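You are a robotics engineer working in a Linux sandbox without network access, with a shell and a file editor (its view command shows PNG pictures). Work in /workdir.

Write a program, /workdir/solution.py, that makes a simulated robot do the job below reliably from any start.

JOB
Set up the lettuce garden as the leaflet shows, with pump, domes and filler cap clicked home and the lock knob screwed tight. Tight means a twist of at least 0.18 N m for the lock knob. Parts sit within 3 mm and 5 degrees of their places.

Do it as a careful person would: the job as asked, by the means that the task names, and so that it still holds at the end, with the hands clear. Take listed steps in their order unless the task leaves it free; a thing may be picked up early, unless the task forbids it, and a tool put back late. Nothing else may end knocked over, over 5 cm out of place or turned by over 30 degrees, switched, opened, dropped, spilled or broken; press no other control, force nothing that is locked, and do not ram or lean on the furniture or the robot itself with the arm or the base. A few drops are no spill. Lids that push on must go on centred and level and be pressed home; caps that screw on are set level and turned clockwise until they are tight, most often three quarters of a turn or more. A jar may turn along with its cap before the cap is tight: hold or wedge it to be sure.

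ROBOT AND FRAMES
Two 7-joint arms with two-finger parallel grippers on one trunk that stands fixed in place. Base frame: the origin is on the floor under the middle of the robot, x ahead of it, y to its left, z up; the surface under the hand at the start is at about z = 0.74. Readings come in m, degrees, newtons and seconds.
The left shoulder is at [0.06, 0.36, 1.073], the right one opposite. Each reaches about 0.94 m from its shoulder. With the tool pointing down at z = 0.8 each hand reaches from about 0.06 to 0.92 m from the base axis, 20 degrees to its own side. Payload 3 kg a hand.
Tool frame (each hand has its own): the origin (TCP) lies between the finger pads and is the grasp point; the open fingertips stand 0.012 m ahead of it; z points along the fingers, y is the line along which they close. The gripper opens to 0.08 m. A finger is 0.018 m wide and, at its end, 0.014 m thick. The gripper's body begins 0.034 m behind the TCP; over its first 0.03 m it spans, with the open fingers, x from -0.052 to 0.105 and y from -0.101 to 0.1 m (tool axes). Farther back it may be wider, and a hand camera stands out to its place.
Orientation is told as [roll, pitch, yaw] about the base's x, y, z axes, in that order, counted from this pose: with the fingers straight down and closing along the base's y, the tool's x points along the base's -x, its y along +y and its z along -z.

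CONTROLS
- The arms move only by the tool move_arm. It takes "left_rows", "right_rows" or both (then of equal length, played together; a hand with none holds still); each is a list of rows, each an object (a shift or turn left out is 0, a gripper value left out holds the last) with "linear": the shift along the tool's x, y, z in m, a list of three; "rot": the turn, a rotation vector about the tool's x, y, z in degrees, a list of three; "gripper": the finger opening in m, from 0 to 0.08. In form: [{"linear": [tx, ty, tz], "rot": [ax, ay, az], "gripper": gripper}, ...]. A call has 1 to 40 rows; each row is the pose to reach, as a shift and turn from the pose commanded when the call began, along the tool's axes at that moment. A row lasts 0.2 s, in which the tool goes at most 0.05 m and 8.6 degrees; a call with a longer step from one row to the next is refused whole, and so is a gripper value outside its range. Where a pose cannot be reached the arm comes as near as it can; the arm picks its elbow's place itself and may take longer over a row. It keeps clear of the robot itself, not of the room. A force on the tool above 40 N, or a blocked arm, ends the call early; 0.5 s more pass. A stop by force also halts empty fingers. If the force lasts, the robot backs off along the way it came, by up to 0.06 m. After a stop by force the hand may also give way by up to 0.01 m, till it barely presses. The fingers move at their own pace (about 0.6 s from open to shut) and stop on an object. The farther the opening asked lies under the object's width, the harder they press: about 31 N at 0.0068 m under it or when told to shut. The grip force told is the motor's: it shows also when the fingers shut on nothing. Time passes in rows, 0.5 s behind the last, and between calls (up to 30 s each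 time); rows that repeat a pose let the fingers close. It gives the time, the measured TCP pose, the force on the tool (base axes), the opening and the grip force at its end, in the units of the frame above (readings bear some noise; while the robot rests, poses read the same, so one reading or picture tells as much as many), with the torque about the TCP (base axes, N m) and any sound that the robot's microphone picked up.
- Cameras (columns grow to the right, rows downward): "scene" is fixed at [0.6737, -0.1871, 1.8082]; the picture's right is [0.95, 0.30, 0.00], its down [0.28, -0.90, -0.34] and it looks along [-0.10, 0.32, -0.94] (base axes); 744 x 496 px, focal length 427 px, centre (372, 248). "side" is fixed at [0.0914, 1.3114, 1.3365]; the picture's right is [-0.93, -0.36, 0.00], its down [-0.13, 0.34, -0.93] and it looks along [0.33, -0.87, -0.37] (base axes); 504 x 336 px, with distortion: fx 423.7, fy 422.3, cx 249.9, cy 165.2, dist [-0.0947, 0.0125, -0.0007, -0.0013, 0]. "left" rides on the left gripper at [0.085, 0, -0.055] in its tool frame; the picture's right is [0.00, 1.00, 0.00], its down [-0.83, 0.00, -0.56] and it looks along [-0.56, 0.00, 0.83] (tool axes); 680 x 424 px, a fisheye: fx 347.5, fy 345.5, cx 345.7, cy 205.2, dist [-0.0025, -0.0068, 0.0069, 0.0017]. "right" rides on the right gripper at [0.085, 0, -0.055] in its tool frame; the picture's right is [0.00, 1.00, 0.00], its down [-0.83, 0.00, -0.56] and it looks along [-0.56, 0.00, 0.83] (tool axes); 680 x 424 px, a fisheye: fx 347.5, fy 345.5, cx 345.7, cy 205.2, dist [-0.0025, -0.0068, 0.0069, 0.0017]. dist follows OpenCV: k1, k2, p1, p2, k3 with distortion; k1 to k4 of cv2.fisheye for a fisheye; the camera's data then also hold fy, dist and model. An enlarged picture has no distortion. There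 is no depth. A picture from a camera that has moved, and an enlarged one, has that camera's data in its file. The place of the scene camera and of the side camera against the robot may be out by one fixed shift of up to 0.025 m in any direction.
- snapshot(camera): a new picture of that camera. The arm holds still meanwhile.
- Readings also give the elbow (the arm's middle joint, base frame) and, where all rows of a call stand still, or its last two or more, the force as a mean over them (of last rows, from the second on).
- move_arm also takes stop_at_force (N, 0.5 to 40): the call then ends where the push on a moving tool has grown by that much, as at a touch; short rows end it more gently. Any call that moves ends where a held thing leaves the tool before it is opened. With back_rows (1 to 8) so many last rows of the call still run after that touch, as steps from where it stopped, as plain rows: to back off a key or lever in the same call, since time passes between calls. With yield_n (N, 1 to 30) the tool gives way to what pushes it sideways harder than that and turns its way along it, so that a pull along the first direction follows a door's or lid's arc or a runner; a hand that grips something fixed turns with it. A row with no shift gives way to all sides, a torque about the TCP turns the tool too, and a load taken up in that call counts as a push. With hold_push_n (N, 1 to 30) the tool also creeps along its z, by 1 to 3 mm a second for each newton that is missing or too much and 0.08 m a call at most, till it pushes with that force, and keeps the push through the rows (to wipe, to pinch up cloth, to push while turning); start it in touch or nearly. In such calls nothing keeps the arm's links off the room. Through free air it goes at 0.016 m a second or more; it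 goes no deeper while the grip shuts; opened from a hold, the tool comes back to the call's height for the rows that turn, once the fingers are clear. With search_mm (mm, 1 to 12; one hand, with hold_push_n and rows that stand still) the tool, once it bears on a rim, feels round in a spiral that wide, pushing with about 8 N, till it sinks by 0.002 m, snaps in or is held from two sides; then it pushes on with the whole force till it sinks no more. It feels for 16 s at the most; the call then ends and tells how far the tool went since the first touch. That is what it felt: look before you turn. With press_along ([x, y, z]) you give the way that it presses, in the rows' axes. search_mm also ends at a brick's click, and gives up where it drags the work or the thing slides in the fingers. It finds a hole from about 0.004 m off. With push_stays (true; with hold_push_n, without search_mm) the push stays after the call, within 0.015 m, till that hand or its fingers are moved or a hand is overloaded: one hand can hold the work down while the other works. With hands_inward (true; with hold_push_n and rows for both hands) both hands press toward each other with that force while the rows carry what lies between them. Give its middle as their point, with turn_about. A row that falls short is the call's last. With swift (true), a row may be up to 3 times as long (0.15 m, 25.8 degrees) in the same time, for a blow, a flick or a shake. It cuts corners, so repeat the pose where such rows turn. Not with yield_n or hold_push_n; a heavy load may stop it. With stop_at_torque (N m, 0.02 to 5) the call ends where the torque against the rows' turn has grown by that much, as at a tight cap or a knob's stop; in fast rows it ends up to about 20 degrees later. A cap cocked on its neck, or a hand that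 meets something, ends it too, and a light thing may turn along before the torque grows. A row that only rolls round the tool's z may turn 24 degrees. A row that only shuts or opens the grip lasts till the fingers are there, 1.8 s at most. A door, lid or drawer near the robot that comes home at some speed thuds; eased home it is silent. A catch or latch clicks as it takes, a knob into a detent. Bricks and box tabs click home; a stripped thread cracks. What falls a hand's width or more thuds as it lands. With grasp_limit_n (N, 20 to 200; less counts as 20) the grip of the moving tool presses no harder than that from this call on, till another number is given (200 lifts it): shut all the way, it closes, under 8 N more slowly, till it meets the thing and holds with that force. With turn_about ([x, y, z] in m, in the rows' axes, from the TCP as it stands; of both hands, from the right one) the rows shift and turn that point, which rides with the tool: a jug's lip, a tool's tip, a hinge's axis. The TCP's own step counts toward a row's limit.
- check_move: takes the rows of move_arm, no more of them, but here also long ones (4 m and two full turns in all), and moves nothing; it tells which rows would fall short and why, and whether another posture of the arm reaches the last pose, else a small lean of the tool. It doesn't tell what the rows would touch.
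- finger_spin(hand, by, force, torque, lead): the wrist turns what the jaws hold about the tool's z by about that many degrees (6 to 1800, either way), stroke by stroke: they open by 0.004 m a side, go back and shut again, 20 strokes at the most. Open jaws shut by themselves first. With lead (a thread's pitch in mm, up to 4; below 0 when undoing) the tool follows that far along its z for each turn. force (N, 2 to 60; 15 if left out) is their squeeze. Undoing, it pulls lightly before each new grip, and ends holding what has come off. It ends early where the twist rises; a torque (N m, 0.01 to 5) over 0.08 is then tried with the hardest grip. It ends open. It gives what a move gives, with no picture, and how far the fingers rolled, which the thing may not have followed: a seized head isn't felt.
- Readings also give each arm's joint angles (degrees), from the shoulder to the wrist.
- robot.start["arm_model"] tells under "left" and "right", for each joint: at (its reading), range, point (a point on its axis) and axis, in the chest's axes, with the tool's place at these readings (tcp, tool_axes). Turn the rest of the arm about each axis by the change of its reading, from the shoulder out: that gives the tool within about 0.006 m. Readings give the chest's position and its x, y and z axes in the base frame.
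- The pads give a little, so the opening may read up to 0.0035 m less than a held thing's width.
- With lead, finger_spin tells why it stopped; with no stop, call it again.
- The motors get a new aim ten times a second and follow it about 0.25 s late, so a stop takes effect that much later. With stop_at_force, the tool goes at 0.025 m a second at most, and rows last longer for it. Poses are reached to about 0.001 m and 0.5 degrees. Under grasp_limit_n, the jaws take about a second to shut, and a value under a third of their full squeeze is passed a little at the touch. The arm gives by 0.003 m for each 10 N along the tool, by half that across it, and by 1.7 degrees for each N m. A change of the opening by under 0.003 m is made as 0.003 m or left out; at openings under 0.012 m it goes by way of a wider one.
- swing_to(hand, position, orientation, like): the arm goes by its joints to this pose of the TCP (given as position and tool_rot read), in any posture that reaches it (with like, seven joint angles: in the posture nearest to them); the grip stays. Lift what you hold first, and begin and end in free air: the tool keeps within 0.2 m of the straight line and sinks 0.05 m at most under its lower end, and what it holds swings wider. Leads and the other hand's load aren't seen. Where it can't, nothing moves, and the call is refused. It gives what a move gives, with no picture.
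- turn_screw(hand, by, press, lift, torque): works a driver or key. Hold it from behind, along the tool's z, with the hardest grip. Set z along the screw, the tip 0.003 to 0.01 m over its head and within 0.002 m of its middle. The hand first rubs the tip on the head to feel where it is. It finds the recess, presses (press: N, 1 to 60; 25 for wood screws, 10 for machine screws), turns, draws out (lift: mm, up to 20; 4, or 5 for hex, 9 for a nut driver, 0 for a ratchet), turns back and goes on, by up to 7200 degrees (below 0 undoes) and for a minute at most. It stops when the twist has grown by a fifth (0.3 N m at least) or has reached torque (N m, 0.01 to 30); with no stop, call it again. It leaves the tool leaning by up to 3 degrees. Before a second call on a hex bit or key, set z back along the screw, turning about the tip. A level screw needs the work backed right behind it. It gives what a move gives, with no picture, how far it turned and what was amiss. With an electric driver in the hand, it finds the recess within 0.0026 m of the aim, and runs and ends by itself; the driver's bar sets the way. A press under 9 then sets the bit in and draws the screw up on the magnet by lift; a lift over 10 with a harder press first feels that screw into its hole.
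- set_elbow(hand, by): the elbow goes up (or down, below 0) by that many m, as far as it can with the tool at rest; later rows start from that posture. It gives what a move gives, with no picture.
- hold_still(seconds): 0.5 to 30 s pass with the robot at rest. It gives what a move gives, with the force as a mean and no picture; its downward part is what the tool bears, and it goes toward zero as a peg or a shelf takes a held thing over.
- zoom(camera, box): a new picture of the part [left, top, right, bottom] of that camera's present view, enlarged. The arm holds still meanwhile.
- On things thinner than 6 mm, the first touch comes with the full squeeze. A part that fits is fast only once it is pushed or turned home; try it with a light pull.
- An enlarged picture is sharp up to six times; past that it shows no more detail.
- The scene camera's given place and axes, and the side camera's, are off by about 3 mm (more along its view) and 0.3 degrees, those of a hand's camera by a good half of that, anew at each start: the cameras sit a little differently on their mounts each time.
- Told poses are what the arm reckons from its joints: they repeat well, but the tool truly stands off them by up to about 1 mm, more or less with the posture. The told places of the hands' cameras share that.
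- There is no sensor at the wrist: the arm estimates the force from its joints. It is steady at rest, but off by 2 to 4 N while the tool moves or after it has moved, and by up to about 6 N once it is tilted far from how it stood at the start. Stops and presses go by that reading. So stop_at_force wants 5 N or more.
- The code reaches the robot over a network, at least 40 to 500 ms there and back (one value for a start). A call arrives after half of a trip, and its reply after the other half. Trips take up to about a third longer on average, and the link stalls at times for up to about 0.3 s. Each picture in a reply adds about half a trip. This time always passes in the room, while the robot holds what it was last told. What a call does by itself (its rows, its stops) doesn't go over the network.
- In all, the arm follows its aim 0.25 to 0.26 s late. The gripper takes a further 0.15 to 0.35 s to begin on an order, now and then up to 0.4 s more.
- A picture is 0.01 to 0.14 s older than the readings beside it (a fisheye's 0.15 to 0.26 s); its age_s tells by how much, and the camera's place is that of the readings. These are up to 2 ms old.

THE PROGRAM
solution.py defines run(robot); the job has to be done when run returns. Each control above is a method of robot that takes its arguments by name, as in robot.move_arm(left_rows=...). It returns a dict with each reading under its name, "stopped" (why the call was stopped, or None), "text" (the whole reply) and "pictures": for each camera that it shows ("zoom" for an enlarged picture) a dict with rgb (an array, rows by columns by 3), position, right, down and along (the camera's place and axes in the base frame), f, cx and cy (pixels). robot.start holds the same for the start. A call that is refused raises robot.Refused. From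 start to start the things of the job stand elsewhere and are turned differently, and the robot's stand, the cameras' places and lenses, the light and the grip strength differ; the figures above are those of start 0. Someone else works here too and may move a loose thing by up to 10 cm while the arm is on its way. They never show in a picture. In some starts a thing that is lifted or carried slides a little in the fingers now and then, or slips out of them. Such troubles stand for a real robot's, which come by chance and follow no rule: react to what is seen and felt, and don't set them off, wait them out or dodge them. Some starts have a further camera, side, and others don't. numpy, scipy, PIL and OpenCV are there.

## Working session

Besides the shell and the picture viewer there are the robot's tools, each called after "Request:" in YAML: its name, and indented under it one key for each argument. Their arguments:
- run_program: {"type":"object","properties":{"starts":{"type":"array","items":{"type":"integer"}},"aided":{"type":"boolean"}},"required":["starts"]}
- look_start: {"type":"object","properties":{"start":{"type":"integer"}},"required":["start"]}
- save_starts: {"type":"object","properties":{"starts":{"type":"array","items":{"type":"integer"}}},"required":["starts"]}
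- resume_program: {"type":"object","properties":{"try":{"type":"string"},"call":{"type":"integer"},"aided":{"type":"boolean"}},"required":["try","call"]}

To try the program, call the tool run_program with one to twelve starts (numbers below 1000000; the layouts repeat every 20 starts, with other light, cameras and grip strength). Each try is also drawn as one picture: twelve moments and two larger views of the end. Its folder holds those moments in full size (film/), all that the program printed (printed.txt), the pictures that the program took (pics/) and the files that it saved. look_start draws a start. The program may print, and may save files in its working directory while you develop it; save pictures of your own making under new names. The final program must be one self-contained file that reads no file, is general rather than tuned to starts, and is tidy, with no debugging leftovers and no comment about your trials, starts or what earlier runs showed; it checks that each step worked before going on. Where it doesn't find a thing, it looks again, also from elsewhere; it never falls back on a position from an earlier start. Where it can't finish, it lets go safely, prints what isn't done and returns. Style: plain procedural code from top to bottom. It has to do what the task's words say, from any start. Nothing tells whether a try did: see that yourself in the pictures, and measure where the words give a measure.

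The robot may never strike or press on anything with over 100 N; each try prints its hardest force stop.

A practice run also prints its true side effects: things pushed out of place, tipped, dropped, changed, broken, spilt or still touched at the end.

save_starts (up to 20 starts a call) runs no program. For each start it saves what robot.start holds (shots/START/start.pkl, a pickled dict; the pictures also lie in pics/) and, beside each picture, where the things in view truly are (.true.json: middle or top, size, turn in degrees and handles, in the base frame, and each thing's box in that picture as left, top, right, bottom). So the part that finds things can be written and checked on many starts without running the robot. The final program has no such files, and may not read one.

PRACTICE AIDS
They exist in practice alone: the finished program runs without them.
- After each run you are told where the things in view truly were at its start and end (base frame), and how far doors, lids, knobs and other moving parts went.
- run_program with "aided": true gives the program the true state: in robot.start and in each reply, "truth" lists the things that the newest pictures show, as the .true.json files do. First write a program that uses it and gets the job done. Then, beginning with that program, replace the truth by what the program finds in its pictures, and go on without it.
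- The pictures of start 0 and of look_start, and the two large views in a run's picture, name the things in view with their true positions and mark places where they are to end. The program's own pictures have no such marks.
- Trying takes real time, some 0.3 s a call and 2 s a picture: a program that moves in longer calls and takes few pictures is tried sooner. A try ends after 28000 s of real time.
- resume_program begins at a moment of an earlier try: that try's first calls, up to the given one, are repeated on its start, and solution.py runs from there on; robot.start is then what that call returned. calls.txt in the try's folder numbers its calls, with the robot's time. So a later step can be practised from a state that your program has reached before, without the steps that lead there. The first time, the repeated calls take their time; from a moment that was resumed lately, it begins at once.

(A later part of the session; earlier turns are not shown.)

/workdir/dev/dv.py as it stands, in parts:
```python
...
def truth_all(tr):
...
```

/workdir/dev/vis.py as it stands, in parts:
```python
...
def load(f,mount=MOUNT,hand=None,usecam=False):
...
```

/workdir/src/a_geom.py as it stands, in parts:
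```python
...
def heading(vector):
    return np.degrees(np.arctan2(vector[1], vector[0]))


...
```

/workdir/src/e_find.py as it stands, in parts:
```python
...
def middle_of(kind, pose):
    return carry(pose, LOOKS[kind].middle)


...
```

View /tmp/m.png

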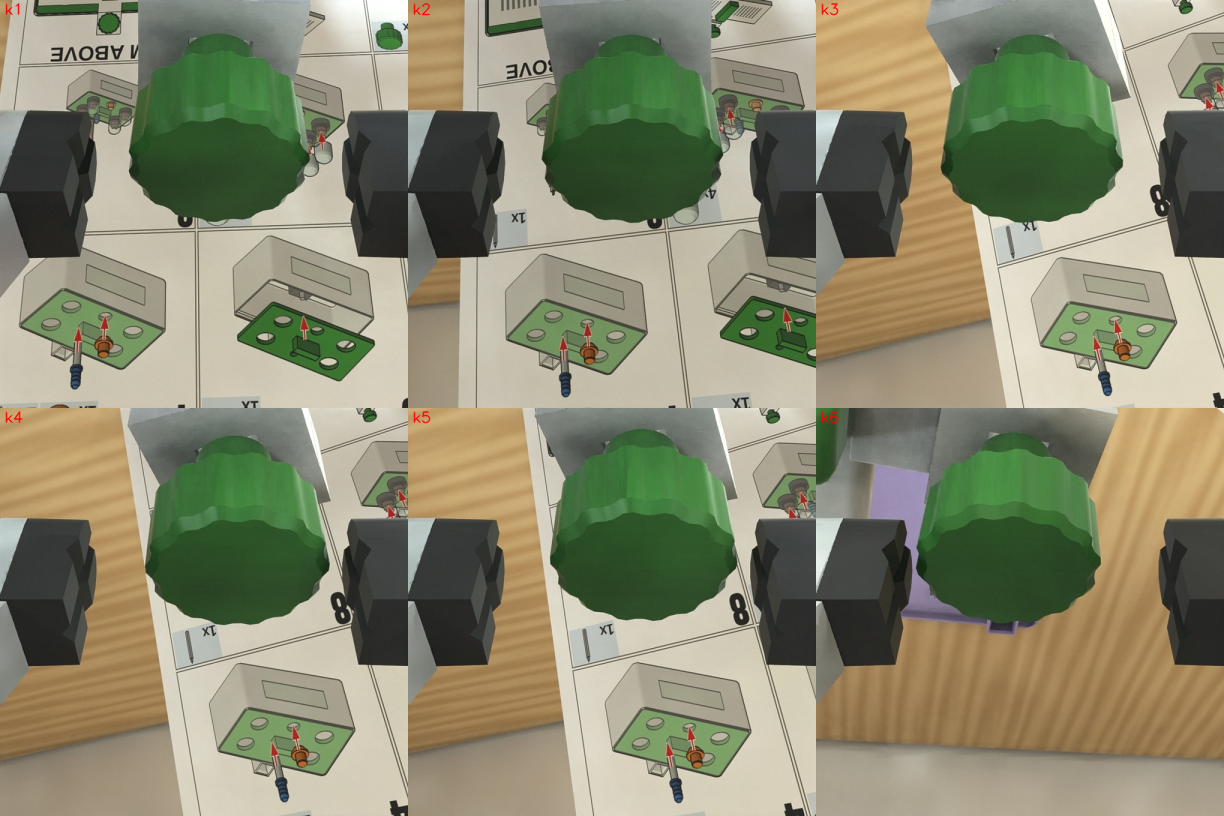

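```bash
cd /workdir/runs; grep -v '^   \.' 013_start30/log.txt | cut -c1-170 | grep -v 'hold slid' | head -150
```

```text
#7 v0 ['base', 'deck', 'gauge', 'basket', 'plug', 'basket', 'plug', 'basket', 'plug', 'basket', 'plug', 'post', 'hood', 'pump', 'dome', 'dome', 'cap', 'knob', 'dome', 'do
#7 v0 way pump hand=left yaw=315 lean=0 turn=0 effort=51.7
#26 v5 calibrated left 0.879 [-0.13 -0.3   1.84] [0.7082, 0.3057, 0.75]
#30 v6 sight pump 0.754 [-0.82 -1.34 -0.13] err [-0.8 -1.3 -0.1] yaw 0 tilt 0
#33 v6 gripped pump 0.0076 [0.17 0.   0.32]
#39 v7 hold kept pump 0.917 [-0.65  0.15  0.08] [0.07 0.36 0.39] err [-0.6 -0.3 -0.5] yaw -0 tilt 0
#41 v9 host base 0.758 [ 0.28 -0.27  0.55] 0.139 err [ 0.3 -0.3  0.5] yaw -0 tilt 0
#44 v9 entry pump False [ 0.38 -0.29  4.15]
#45 v9 press pump [ 0.08 -0.79  0.25] heard: snap
#49 v10 placed pump 0.859 [-0.4  -0.94 -0.2 ] err [-0.8 -0.  -0.5] yaw -0 tilt 0
#49 v10 way deck hand=left yaw=270 lean=0 turn=0 effort=29.8
#53 v11 sight deck 0.803 [-0.16  0.16  0.01] err [ 0.  -0.1 -0. ] yaw 0 tilt 0
#56 v11 gripped deck 0.0437 [-0.16  0.   -0.67]
#61 v12 hold kept deck 0.922 [ 0.04  0.03 -0.34] [-0.2   0.05  0.23] err [-0.2 -0.2  1.2] yaw -0 tilt 0
#61 v12 host base 0.817 [-0.68  0.2   0.01] 0.547 err [-1.4 -0.1  0. ] yaw -1 tilt 0
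#64 v12 entry deck False [-0.23 -0.68  0.4 ]
#65 v12 press deck [ 0.27 -0.48  0.2 ] 
#69 v13 placed deck 0.844 [ 0.81 -0.61  0.54] err [-0.7 -0.1  0. ] yaw -1 tilt 0
#69 v13 way cap hand=right yaw=105 lean=0 turn=0 effort=42.8
#91 v18 calibrated right 0.896 [-1.2   1.66 -3.18] [0.6495, -0.021, 0.8261]
#95 v19 sight cap 0.751 [0.75 0.46 0.68] err -
#99 v19 gripped cap 0.0169 [-0.24  0.   -0.78]
#104 v20 hold kept cap 0.943 [-0.08  0.86 -0.33] [-0.03  1.46 -0.  ] err -
#106 v22 host deck 0.786 [-0.69  0.85  2.18] 0.55 err [-0.2 -0.1  2.2] yaw -0 tilt 0
#109 v22 entry cap False [0.31 0.38 0.51]
#110 v22 press cap [ 1.31  0.78 -0.99] heard: snap
#114 v23 placed cap 0.711 [ 0.96  0.52 -0.92] err -
#114 v23 way gauge hand=left yaw=90 lean=0 turn=15 effort=37.9
#120 v24 sight gauge 0.902 [-0.22 -0.23 -0.21] err [-0.2 -0.2 -0.2] yaw 0 tilt 0
#124 v24 gripped gauge 0.0133 [-0.47  0.   -0.5 ]
#129 v25 hold kept gauge 0.767 [-0.11  0.07 -0.13] [-0.17  0.1  -0.  ] err [ 0.2 -0.  -0.3] yaw 0 tilt 0
#131 v27 host deck 0.888 [-0.37 -0.24  0.73] 0.141 err [-0.6 -0.3  0.7] yaw -0 tilt 0
#134 v27 entry gauge False [-0.19  0.18 48.65]
#135 v27 slide gauge False [-0.69 -0.82  0.65]
#136 v27 press gauge [ 0.51 -1.02 -0.55] 
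#140 v28 placed gauge 0.887 [ 0.44 -0.9  -0.35] err [-0.8  0.4  0.7] yaw 0 tilt 0
#140 v28 way basket hand=left yaw=45 lean=0 turn=45 effort=44.8
#144 v29 sight basket 0.832 [0.57 0.17 0.43] err [0.6 0.2 0.4] yaw 0 tilt 0
#147 v29 gripped basket 0.0366 [0.27 0.   0.27]
#152 v30 hold kept basket 0.855 [-0.02  0.04 -0.13] [ 0.32 -0.08  0.  ] err [-0.  -0.3  0.8] yaw 0 tilt 0
#154 v32 host deck 0.936 [-0.44 -0.08  1.09] 0.394 err [-1.  -0.4  1.1] yaw -0 tilt 0
#157 v32 entry basket False [-0.25  0.14 33.22]
#158 v32 slide basket False [0.25 0.14 1.32]
#159 v32 press basket [ 0.65 -0.16 -1.08] 
#163 v33 placed basket 0.847 [ 0.62 -0.17 -1.03] err [-1.1  0.1  1.5] yaw 0 tilt 0
#163 v33 way basket hand=left yaw=45 lean=0 turn=45 effort=46.2
#167 v34 sight basket 0.836 [0.34 0.2  0.41] err [0.3 0.2 0.4] yaw 0 tilt 0
#171 v34 gripped basket 0.0366 [ 0.33  0.   -0.21]
#176 v35 hold kept basket 0.853 [ 0.14  0.06 -0.14] [ 0.02 -0.06  0.  ] err [-0.3 -0.2  0.1] yaw 0 tilt 0
#178 v37 host deck 0.933 [ 0.75 -0.17  0.23] 0.0578 err [-0.3 -0.6  0.2] yaw -1 tilt 0
#181 v37 entry basket False [-0.42  0.26 34.29]
#182 v37 slide basket False [-0.12 -0.24  0.79]
#183 v37 press basket [ 0.58 -0.64  0.19] 
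#187 v38 placed basket 0.899 [ 0.91 -0.3   0.25] err [-1.4  0.5  0.3] yaw 0 tilt 0
#187 v38 way basket hand=left yaw=45 lean=0 turn=45 effort=53.3
#191 v39 sight basket 0.849 [-0.2   0.16  0.25] err [-0.2 -0.8  0.3] yaw 0 tilt 0
#194 v39 gripped basket 0.0366 [-0.03  0.    0.05]
#200 v40 hold kept basket 0.852 [ 0.33  0.1  -0.26] [-0.24  0.04 -0.  ] err [-1.  -0.5  0.4] yaw 0 tilt 0
#202 v42 host deck 0.751 [-2.24  0.44  3.24] 0.684 err [-2.5 -0.1  3.2] yaw 1 tilt 0
#205 v42 entry basket False [ 0.32  0.14 34.4 ]
#206 v42 slide basket False [-0.38 -0.46  0.9 ]
#207 v42 press basket [ 0.42 -1.06 -2.4 ] 
#211 v43 placed basket 0.815 [ 0.16 -1.08 -1.87] err [-0.7  0.9  2.5] yaw 0 tilt 0
#211 v43 way basket hand=left yaw=45 lean=0 turn=45 effort=54.1
#215 v44 sight basket 0.87 [ 0.38 -0.63  0.38] err [ 0.4 -0.6  0.4] yaw 0 tilt 0
#219 v44 gripped basket 0.0367 [0.69 0.   0.42]
#225 v45 hold kept basket 0.869 [-0.31  0.02 -0.31] [-0.17  0.57  0.  ] err [-0.3 -0.2  0.7] yaw 0 tilt 1
#227 v47 host deck 0.901 [ 0.51 -0.22  1.86] 0.254 err [-1.  -0.4  1.9] yaw 1 tilt 0
#230 v47 entry basket False [ 0.64  0.38 33.88]
#231 v47 slide basket False [-0.16  0.48  0.98]
#232 v47 press basket [ 0.54 -0.42 -1.52] 
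#236 v48 placed basket 0.783 [ 0.24 -0.41 -1.53] err [-0.8  0.4  1.9] yaw 0 tilt 0
#236 v48 way plug hand=left yaw=45 lean=0 turn=30 effort=70.3
#240 v49 sight plug 0.642 [-0.17  0.31  2.36] err [-0.2  0.3  2.4] yaw 0 tilt 0
#244 v49 gripped plug 0.0207 [0.13 0.   0.14]
#249 v50 hold kept plug 0.748 [ 0.9   0.   -0.05] [-0.71 -0.86 -0.  ] err [-1.2 -0.1  2.5] yaw 0 tilt 0
#250 v51 host basket 0.879 [-0.17 -0.15  0.23] 0.0621 err [-0.3 -0.   0.2] yaw 0 tilt 0
#253 v51 entry plug False [ 0.31  0.   46.89]
#254 v51 slide plug False [-0.49  0.    7.89]
#258 v52 placed plug 0.724 [ 1.62 -0.26 -1.66] err [-0.3 -0.  -1.8] yaw 0 tilt 0
#258 v52 way plug hand=left yaw=45 lean=0 turn=30 effort=71.7
#262 v53 sight plug 0.654 [-0.4   0.39  0.62] err [-0.4  0.4  0.6] yaw 0 tilt 0
#266 v53 gripped plug 0.0207 [ 0.18 -0.   -0.72]
#271 v54 hold kept plug 0.779 [ 1.18 -0.04 -0.12] [-1.13 -1.72 -0.  ] err [-0.3 -0.2  1.2] yaw 0 tilt 1
#272 v55 host basket 0.854 [-0.02 -0.21  0.5 ] 0.0674 err [-0.5 -0.7  0.5] yaw 0 tilt 0
#275 v55 entry plug False [-0.23  0.51 47.17]
#276 v55 slide plug False [ 0.37 -0.09  7.97]
#280 v56 placed plug 0.559 [1.52 2.28 0.94] err [-1.5 -0.7 -1.5] yaw 0 tilt 0
#280 v56 way plug hand=left yaw=45 lean=0 turn=30 effort=77.3
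#284 v57 sight plug 0.64 [-0.71  0.67  0.83] err [-0.7  0.7  0.8] yaw 0 tilt 0
#288 v57 gripped plug 0.0207 [ 0.34  0.   -0.03]
#293 v58 hold kept plug 0.779 [ 1.28  0.06 -0.11] [ 0.44 -1.79  0.  ] err [-0.5 -0.3  1.3] yaw 0 tilt 0
#294 v59 host basket 0.85 [ 0.42 -1.19  0.48] 0.0347 err [-0.3 -0.3  0.5] yaw 0 tilt 0
#297 v59 entry plug False [ 0.   -0.47 47.6 ]
#298 v59 slide plug False [ 0.4  -0.07  7.6 ]
#302 v60 placed plug 0.53 [1.64 0.03 0.43] err [-0.3 -0.3 -1.5] yaw 0 tilt 0
#302 v60 way plug hand=left yaw=75 lean=0 turn=15 effort=77.6
#306 v61 sight plug 0.667 [-0.46  0.32  0.65] err [-1.5  0.3  0.6] yaw 0 tilt 0
#309 v61 gripped plug 0.0207 [-0.01  0.    0.15]
#314 v62 hold kept plug 0.769 [ 0.58  0.07 -0.03] [ 0.11 -1.44 -0.  ] err [ 0.4 -0.2  0.4] yaw 0 tilt 0
#315 v63 host basket 0.812 [ 0.44 -0.47  0.53] 0.0544 err [-0.4 -0.1  0.5] yaw 0 tilt 0
#318 v63 entry plug False [ 0.21 -0.59 47.36]
#319 v63 slide plug False [-0.19  0.01  7.16]
#323 v64 placed plug 0.607 [ 1.94  0.17 -2.18] err [-0.4 -0.1 -1.5] yaw 0 tilt 0
#323 v64 way dome hand=right yaw=150 lean=0 turn=-45 effort=33.8
#329 v65 sight dome 0.44 [ 0.06 -1.08  0.67] err -
#333 v65 gripped dome 0.0349 [-0.08  0.    0.13]
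#339 v66 hold kept dome 0.808 [-0.22  0.79 -0.76] [ 0.26  0.45 -0.  ] err -
#340 v67 host basket 0.849 [ 1.68 -0.01  1.18] 0.122 err [ 1.4 -0.   1.2] yaw 0 tilt 0
#343 v67 entry dome False [0.25 0.07 1.65]
#344 v67 press dome [ 1.65  0.57 -0.15] heard: snap
#348 v68 placed dome 0.903 [ 1.14 -0.66  0.32] err -
#348 v68 way dome hand=right yaw=150 lean=0 turn=-45 effort=33.8
#352 v69 sight dome 0.526 [-0.17 -0.99  1.64] err -
#355 v69 gripped dome 0.0348 [-0.19  0.    0.26]
#361 v70 hold kept dome 0.74 [-0.04  0.81  0.08] [ 0.25  0.5  -0.  ] err -
#362 v71 host basket 0.791 [ 1.64 -0.15  1.14] 0.113 err [1.2 0.2 1.1] yaw 0 tilt 0
#365 v71 entry dome False [ 0.29 -0.25  1.82]
#366 v71 press dome [ 1.09  0.75 -1.08] heard: snap
#370 v72 placed dome 0.684 [ 6.29  1.87 -7.96] err -
#370 v72 way dome hand=right yaw=90 lean=0 turn=0 effort=29
#374 v73 sight dome 0.496 [ 1.2  -0.21  0.16] err [ 1.2 -0.2  0.2] yaw 0 tilt 0
#378 v73 gripped dome 0.0357 [ 0.11 -0.    0.54]
#384 v74 hold kept dome 0.812 [-0.17  0.74 -0.61] [ 0.17  1.02 -0.  ] err [1.8 0.2 0.4] yaw 0 tilt 0
#385 v75 host basket 0.885 [3.11 0.49 0.9 ] 0.16 err [0.8 0.2 0.9] yaw 0 tilt 0
#388 v75 entry dome False [-0.17  0.12  1.08]
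#389 v75 press dome [ 1.13  0.62 -0.32] heard: snap
#393 v76 placed dome 0.923 [-0.26 -0.23  0.98] err [0.9 0.3 0.9] yaw 0 tilt 0
#393 v76 way dome hand=right yaw=195 lean=-12 turn=-90 effort=100
#397 v77 sight dome 0.525 [2.33 1.1  0.23] err [2.3 1.1 0.2] yaw 0 tilt 0
#401 v77 gripped dome 0.0358 [-0.36  0.    0.05]
#407 v78 hold kept dome 0.778 [ 2.05  0.77 -1.65] [ 0.1   0.63 -0.  ] err [ 0.2 -0.2  1.6] yaw 0 tilt 0
#408 v79 host basket 0.705 [1.99 0.25 1.07] 0.116 err [0.6 0.2 1.1] yaw 0 tilt 0
#411 v79 entry dome False [-0.27  0.17  1.63]
#412 v79 press dome [ 1.13  0.67 -0.27] heard: snap
#416 v80 placed dome 0.878 [0.4042, 0.4472, 0.7031] err [-0.3 -0.7  1.1] yaw 0 tilt 0
#416 v80 way post hand=right yaw=90 lean=0 turn=0 effort=24
#420 v81 sight post 0.657 [ 1.28 -0.38  0.28] err [ 1.3 -0.4  0.3] yaw 2 tilt 0
#424 v81 gripped post 0.0176 [0.12 0.   0.22]
#429 v82 hold kept post 0.701 [ 0.07  0.63 -0.12] [0.24 0.1  0.05] err [ 1.3 -0.5  0.8] yaw -0 tilt 0
#431 v84 host base 0.94 [ 1.79 -0.74  0.07] 0.0234 err [ 0.4 -0.8  0.1] yaw -0 tilt 0
#434 v84 entry post False [ 0.14 -0.29 53.82]
#435 v84 slide post False [0.44 0.41 1.52]
#436 v84 press post [0.84 0.61 0.32] 
#440 v85 placed post 0.836 [-0.43  0.16  1.17] err [ 1.1 -1.4  0.1] yaw -0 tilt 0
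#440 v85 way hood hand=right yaw=90 lean=0 turn=0 effort=25.1
#445 v86 sight hood 0.985 [1.04 0.14 1.35] err [1.  0.1 1.4] yaw 1 tilt 0
#449 v86 gripped hood 0.0216 [-0.54 -0.    0.24]
#454 v87 hold kept hood 0.915 [-0.17  0.72 -0.56] [0.33 0.1  0.14] err [ 0.7 -0.   1.9] yaw 0 tilt 0
#455 v88 host post 0.83 [-1.16 -0.15  1.01] 0.294 err [-0.  -1.5  1. ] yaw -0 tilt 0
```

```bash
cd /workdir/runs; for k in base post hood; do grep -h "host $k" 013*/log.txt | cut -c1-150; done; grep -h "placed \(pump\|deck\|cap\|gauge\|post\|hood\|knob\)" 013*/log.txt | sort -k4,4 | cut -c1-120
```

```text
#42 v9 host base 0.76 [ 0.51  0.33 -0.89] 0.261 err [ 0.5  0.3 -0.9] yaw -1 tilt 0
#64 v12 host base 0.799 [-0.26 -0.45 -0.63] 0.634 err [ 0.2 -0.1 -0.6] yaw -1 tilt 0
#43 v9 host base 0.776 [-0.03  0.07 -0.21] 0.246 err [-0.   0.1 -0.2] yaw -0 tilt 0
#63 v12 host base 0.9 [ 2.41 -0.51  0.07] 0.312 err [ 2.4 -0.4  0.1] yaw -0 tilt 0
#42 v9 host base 0.764 [ 1.33 -0.43  0.12] 0.444 err [ 1.3 -0.4  0.1] yaw 0 tilt 0
#64 v12 host base 0.861 [-0.74 -0.22  0.89] 0.367 err [ 0.6 -0.6  0.9] yaw 0 tilt 0
#43 v9 host base 0.768 [0.8034, 0.2157, 1.1216] 0.143 err [0.8 0.2 1.1] yaw -0 tilt 0
#64 v12 host base 0.857 [0.   0.54 0.72] 0.41 err [0.8 0.8 0.7] yaw -0 tilt 0
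#41 v9 host base 0.758 [ 0.28 -0.27  0.55] 0.139 err [ 0.3 -0.3  0.5] yaw -0 tilt 0
#61 v12 host base 0.817 [-0.68  0.2   0.01] 0.547 err [-1.4 -0.1  0. ] yaw -1 tilt 0
#431 v84 host base 0.94 [ 1.79 -0.74  0.07] 0.0234 err [ 0.4 -0.8  0.1] yaw -0 tilt 0
#41 v9 host base 0.743 [-0.18  0.42 -0.01] 0.142 err [-0.2  0.4 -0. ] yaw 0 tilt 0
#62 v12 host base 0.762 [-0.84  2.62  0.32] 0.619 err [-1.   3.   0.3] yaw 0 tilt 0
#438 v84 host base 0.734 [-3.89 -2.65 -0.91] 1.04 err [-2.  -0.1 -0.9] yaw 0 tilt 0
#42 v9 host base 0.718 [0.19 0.43 0.32] 0.0955 err [0.2 0.4 0.3] yaw -0 tilt 0
#65 v12 host base 0.797 [ 0.5  -0.06  0.11] 0.309 err [0.7 0.4 0.1] yaw 0 tilt 0
#455 v88 host post 0.83 [-1.16 -0.15  1.01] 0.294 err [-0.  -1.5  1. ] yaw -0 tilt 0
#461 v88 host post 0.833 [ 1.05 -1.   -0.71] 0.464 err [ 0.1 -1.1 -0.7] yaw 0 tilt 0
#479 v93 host hood 0.845 [1.05 0.25 1.73] 3 err [ 2.4 -1.1  8.7] yaw -0 tilt 3
#501 v94 host hood 0.87 [0.05 0.31 0.78] 3.11 err [0.8 0.9 7.8] yaw 0 tilt 3
#114 v23 placed cap 0.711 [ 0.96  0.52 -0.92] err -
#116 v23 placed cap 0.694 [ 0.81  0.44 -0.96] err -
#116 v23 placed cap 0.763 [-0.24  0.43  0.09] err -
#116 v23 placed cap 0.826 [ 0.48  0.26 -0.14] err -
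#117 v23 placed cap 0.786 [0.92 0.06 0.41] err -
#117 v23 placed cap 0.788 [-0.04  0.21  0.15] err -
#69 v13 placed deck 0.844 [ 0.81 -0.61  0.54] err [-0.7 -0.1  0. ] yaw -1 tilt 0
#71 v13 placed deck 0.5 [-1.09 -2.41  0.45] err [3.  2.9 0.3] yaw -3 tilt 0
#72 v13 placed deck 0.703 [-1.59  0.87  1.28] err [ 2.1 -0.1  0.1] yaw -0 tilt 0
#72 v13 placed deck 0.854 [0.59 0.18 0.22] err [-0.5  0.8 -0.6] yaw 0 tilt 0
#72 v13 placed deck 0.914 [ 0.3  -0.65  0.11] err [-0.6  0.6  0.7] yaw -0 tilt 0
#73 v13 placed deck 0.299 [-1.65  0.07 -1.56] err [ 8.5 -2.3  0.9] yaw 0 tilt 0
#73 v13 placed deck 0.853 [-0.68 -0.16  0.01] err [0.3 0.7 0.1] yaw 0 tilt 0
#140 v28 placed gauge 0.887 [ 0.44 -0.9  -0.35] err [-0.8  0.4  0.7] yaw 0 tilt 0
#142 v28 placed gauge 0.877 [-0.27  0.31 -1.1 ] err [ 0.2 -0.4  1.3] yaw 0 tilt 0
#142 v28 placed gauge 0.917 [-1.4  -1.17 -0.46] err [0.9 1.  0.4] yaw 0 tilt 0
#143 v28 placed gauge 0.858 [-0.53  0.19 -1.61] err [ 0.9 -0.7  1.3] yaw 0 tilt 0
#143 v28 placed gauge 0.946 [ 0.99 -0.46 -0.02] err [-0.7  0.5  0.9] yaw 0 tilt 0
#144 v28 placed gauge 0.94 [ 0.19 -0.51 -0.34] err [-0.9  1.2  1. ] yaw 0 tilt 0
#464 v89 placed hood 0.529 [-1.25  0.88  2.3 ] err [ 2.6 -2.3  8. ] yaw -0 tilt 3
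#470 v89 placed hood 0.987 [-1.58 -0.26  0.72] err [2.3 0.8 6.3] yaw 0 tilt 3
#489 v94 placed knob 0.399 [-1.29 -1.97  0.77] err -
#511 v95 placed knob 0.538 [ 0.26 -1.13 -0.86] err -
#440 v85 placed post 0.836 [-0.43  0.16  1.17] err [ 1.1 -1.4  0.1] yaw -0 tilt 0
#447 v85 placed post 0.868 [-0.53  0.04  2.28] err [-1.  -0.1 -2.3] yaw 0 tilt 0
#49 v10 placed pump 0.857 [-0.29 -0.83 -0.28] err [-0.1 -0.  -1. ] yaw 0 tilt 0
#49 v10 placed pump 0.859 [-0.4  -0.94 -0.2 ] err [-0.8 -0.  -0.5] yaw -0 tilt 0
#50 v10 placed pump 0.855 [0.17 0.18 0.38] err [ 0.8  0.3 -1.9] yaw -1 tilt 0
#50 v10 placed pump 0.862 [ 0.07 -0.07  0.44] err [ 0.3  0.7 -0.7] yaw 1 tilt 0
#50 v10 placed pump 0.872 [-0.09  0.24  0.95] err [ 0.6 -0.5 -0.9] yaw 0 tilt 0
#51 v10 placed pump 0.827 [0.11 0.06 0.48] err [-0.4 -0.1 -1.2] yaw -1 tilt 0
#51 v10 placed pump 0.855 [ 0.38 -0.35 -0.15] err [0.9 0.4 0.1] yaw -0 tilt 0
```

```bash
cd /workdir; cat > /tmp/t.py <<'E'
exec(open('/workdir/dev/dv.py').read())
import json
allp={}
for s in sorted(glob.glob('shots/*'), key=lambda x:int(x.split('/')[-1])):
    tr=[]
    for f in glob.glob(s+'/**/*.true.json', recursive=True):
        d=json.load(open(f)); tr+= d if isinstance(d,list) else d.get('things', [])
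    T=truth_all(tr)
    o=[]
    for k in ('base','deck','hood','post','knob'):
        P=[p for n,p in T if n==k]
        o.append(k+' '+('%.2f,%.2f,%.3f/%d'%(*middle_of(k,P[0]),heading(P[0][:,0])) if P else '-'))
    for n,p in T: allp.setdefault(n,[]).append(middle_of(n,p))
    print(s[6:], '  '.join(o))
for n,p in allp.items(): print(n, np.min(p,0), np.max(p,0))
E
OMP_NUM_THREADS=1 python /tmp/t.py
```

```text
0 base 0.57,0.15,0.740/-84  deck 0.61,0.47,0.750/-89  hood 0.59,-0.13,0.744/-91  post 0.66,-0.27,0.744/-91  knob 0.59,-0.27,0.744/-91
1 base 0.64,0.14,0.740/-7  deck 0.72,0.45,0.750/-87  hood 0.69,-0.13,0.744/-92  post 0.76,-0.27,0.744/-92  knob 0.69,-0.27,0.744/-92
2 base 0.48,-0.02,0.740/-3  deck 0.61,0.27,0.750/-89  hood 0.56,-0.30,0.744/-81  post 0.65,-0.43,0.744/-81  knob 0.59,-0.44,0.744/-81
3 base 0.64,0.03,0.740/169  deck 0.71,0.32,0.750/-89  hood 0.67,-0.30,0.744/-95  post 0.73,-0.45,0.744/-95  knob 0.67,-0.44,0.744/-95
4 base 0.58,-0.01,0.740/-92  deck 0.61,0.32,0.750/-89  hood 0.55,-0.28,0.744/-85  post 0.64,-0.41,0.744/-85  knob 0.57,-0.42,0.744/-85
5 base 0.53,0.06,0.740/-89  deck 0.56,0.36,0.750/-89  hood 0.53,-0.24,0.744/-89  post 0.60,-0.38,0.744/-89  knob 0.53,-0.38,0.744/-89
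6 base 0.57,0.03,0.740/31  deck 0.61,0.36,0.750/-89  hood 0.58,-0.21,0.744/-86  post 0.66,-0.35,0.744/-86  knob 0.59,-0.35,0.744/-86
7 base 0.62,-0.07,0.740/-86  deck 0.71,0.25,0.750/-92  hood 0.68,-0.31,0.744/-89  post 0.74,-0.46,0.744/-89  knob 0.68,-0.46,0.744/-89
8 base 0.60,0.05,0.740/86  deck 0.67,0.35,0.750/-89  hood 0.65,-0.23,0.744/-82  post 0.74,-0.36,0.744/-82  knob 0.68,-0.37,0.744/-82
9 base 0.52,0.10,0.740/150  deck 0.62,0.41,0.750/-92  hood 0.61,-0.17,0.744/-94  post 0.67,-0.32,0.744/-94  knob 0.61,-0.31,0.744/-94
10 base 0.65,-0.02,0.740/-95  deck 0.71,0.31,0.750/-88  hood 0.68,-0.27,0.744/-92  post 0.74,-0.42,0.744/-92  knob 0.68,-0.42,0.744/-92
11 base 0.50,0.08,0.740/-83  deck 0.56,0.40,0.750/-87  hood 0.52,-0.17,0.744/-91  post 0.59,-0.31,0.744/-91  knob 0.52,-0.31,0.744/-91
12 base 0.68,0.10,0.740/-80  deck 0.71,0.41,0.750/-89  hood 0.68,-0.15,0.744/-88  post 0.75,-0.29,0.744/-88  knob 0.69,-0.29,0.744/-88
13 base 0.57,0.01,0.740/3  deck 0.61,0.31,0.750/-91  hood 0.60,-0.28,0.744/-94  post 0.66,-0.43,0.744/-94  knob 0.60,-0.42,0.744/-94
14 base 0.69,0.10,0.740/-99  deck 0.76,0.41,0.750/-89  hood 0.75,-0.20,0.744/-80  post 0.84,-0.33,0.744/-80  knob 0.78,-0.34,0.744/-80
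15 base 0.57,0.04,0.740/91  deck 0.65,0.35,0.750/-88  hood 0.61,-0.22,0.744/-83  post 0.70,-0.35,0.744/-83  knob 0.63,-0.36,0.744/-83
16 base 0.62,-0.06,0.740/-13  deck 0.67,0.26,0.750/-89  hood 0.63,-0.31,0.744/-89  post 0.69,-0.46,0.744/-89  knob 0.63,-0.46,0.744/-89
17 base 0.47,-0.00,0.740/-76  deck 0.61,0.32,0.750/-89  hood 0.59,-0.31,0.744/-91  post 0.66,-0.45,0.744/-91  knob 0.59,-0.45,0.744/-91
18 base 0.58,0.14,0.740/103  deck 0.60,0.45,0.750/-89  hood 0.58,-0.13,0.744/-89  post 0.65,-0.27,0.744/-89  knob 0.59,-0.27,0.744/-89
19 base 0.71,-0.02,0.740/27  deck 0.76,0.32,0.750/-89  hood 0.72,-0.28,0.744/-86  post 0.80,-0.42,0.744/-86  knob 0.74,-0.43,0.744/-86
base [ 0.47 -0.07  0.74] [0.71 0.15 0.74]
deck [0.56 0.25 0.75] [0.76 0.47 0.75]
gauge [0.53 0.12 0.74] [0.72 0.33 0.74]
basket [0.46 0.12 0.74] [0.66 0.54 0.74]
plug [0.4  0.12 0.74] [0.6  0.54 0.74]
post [ 0.59 -0.46  0.74] [ 0.84 -0.27  0.74]
hood [ 0.52 -0.31  0.74] [ 0.75 -0.13  0.74]
pump [0.59 0.11 0.74] [0.79 0.33 0.74]
dome [ 0.36 -0.44  0.74] [0.72 0.06 0.74]
cap [ 0.46 -0.46  0.74] [ 0.72 -0.27  0.74]
knob [ 0.52 -0.46  0.74] [ 0.78 -0.27  0.74]
```

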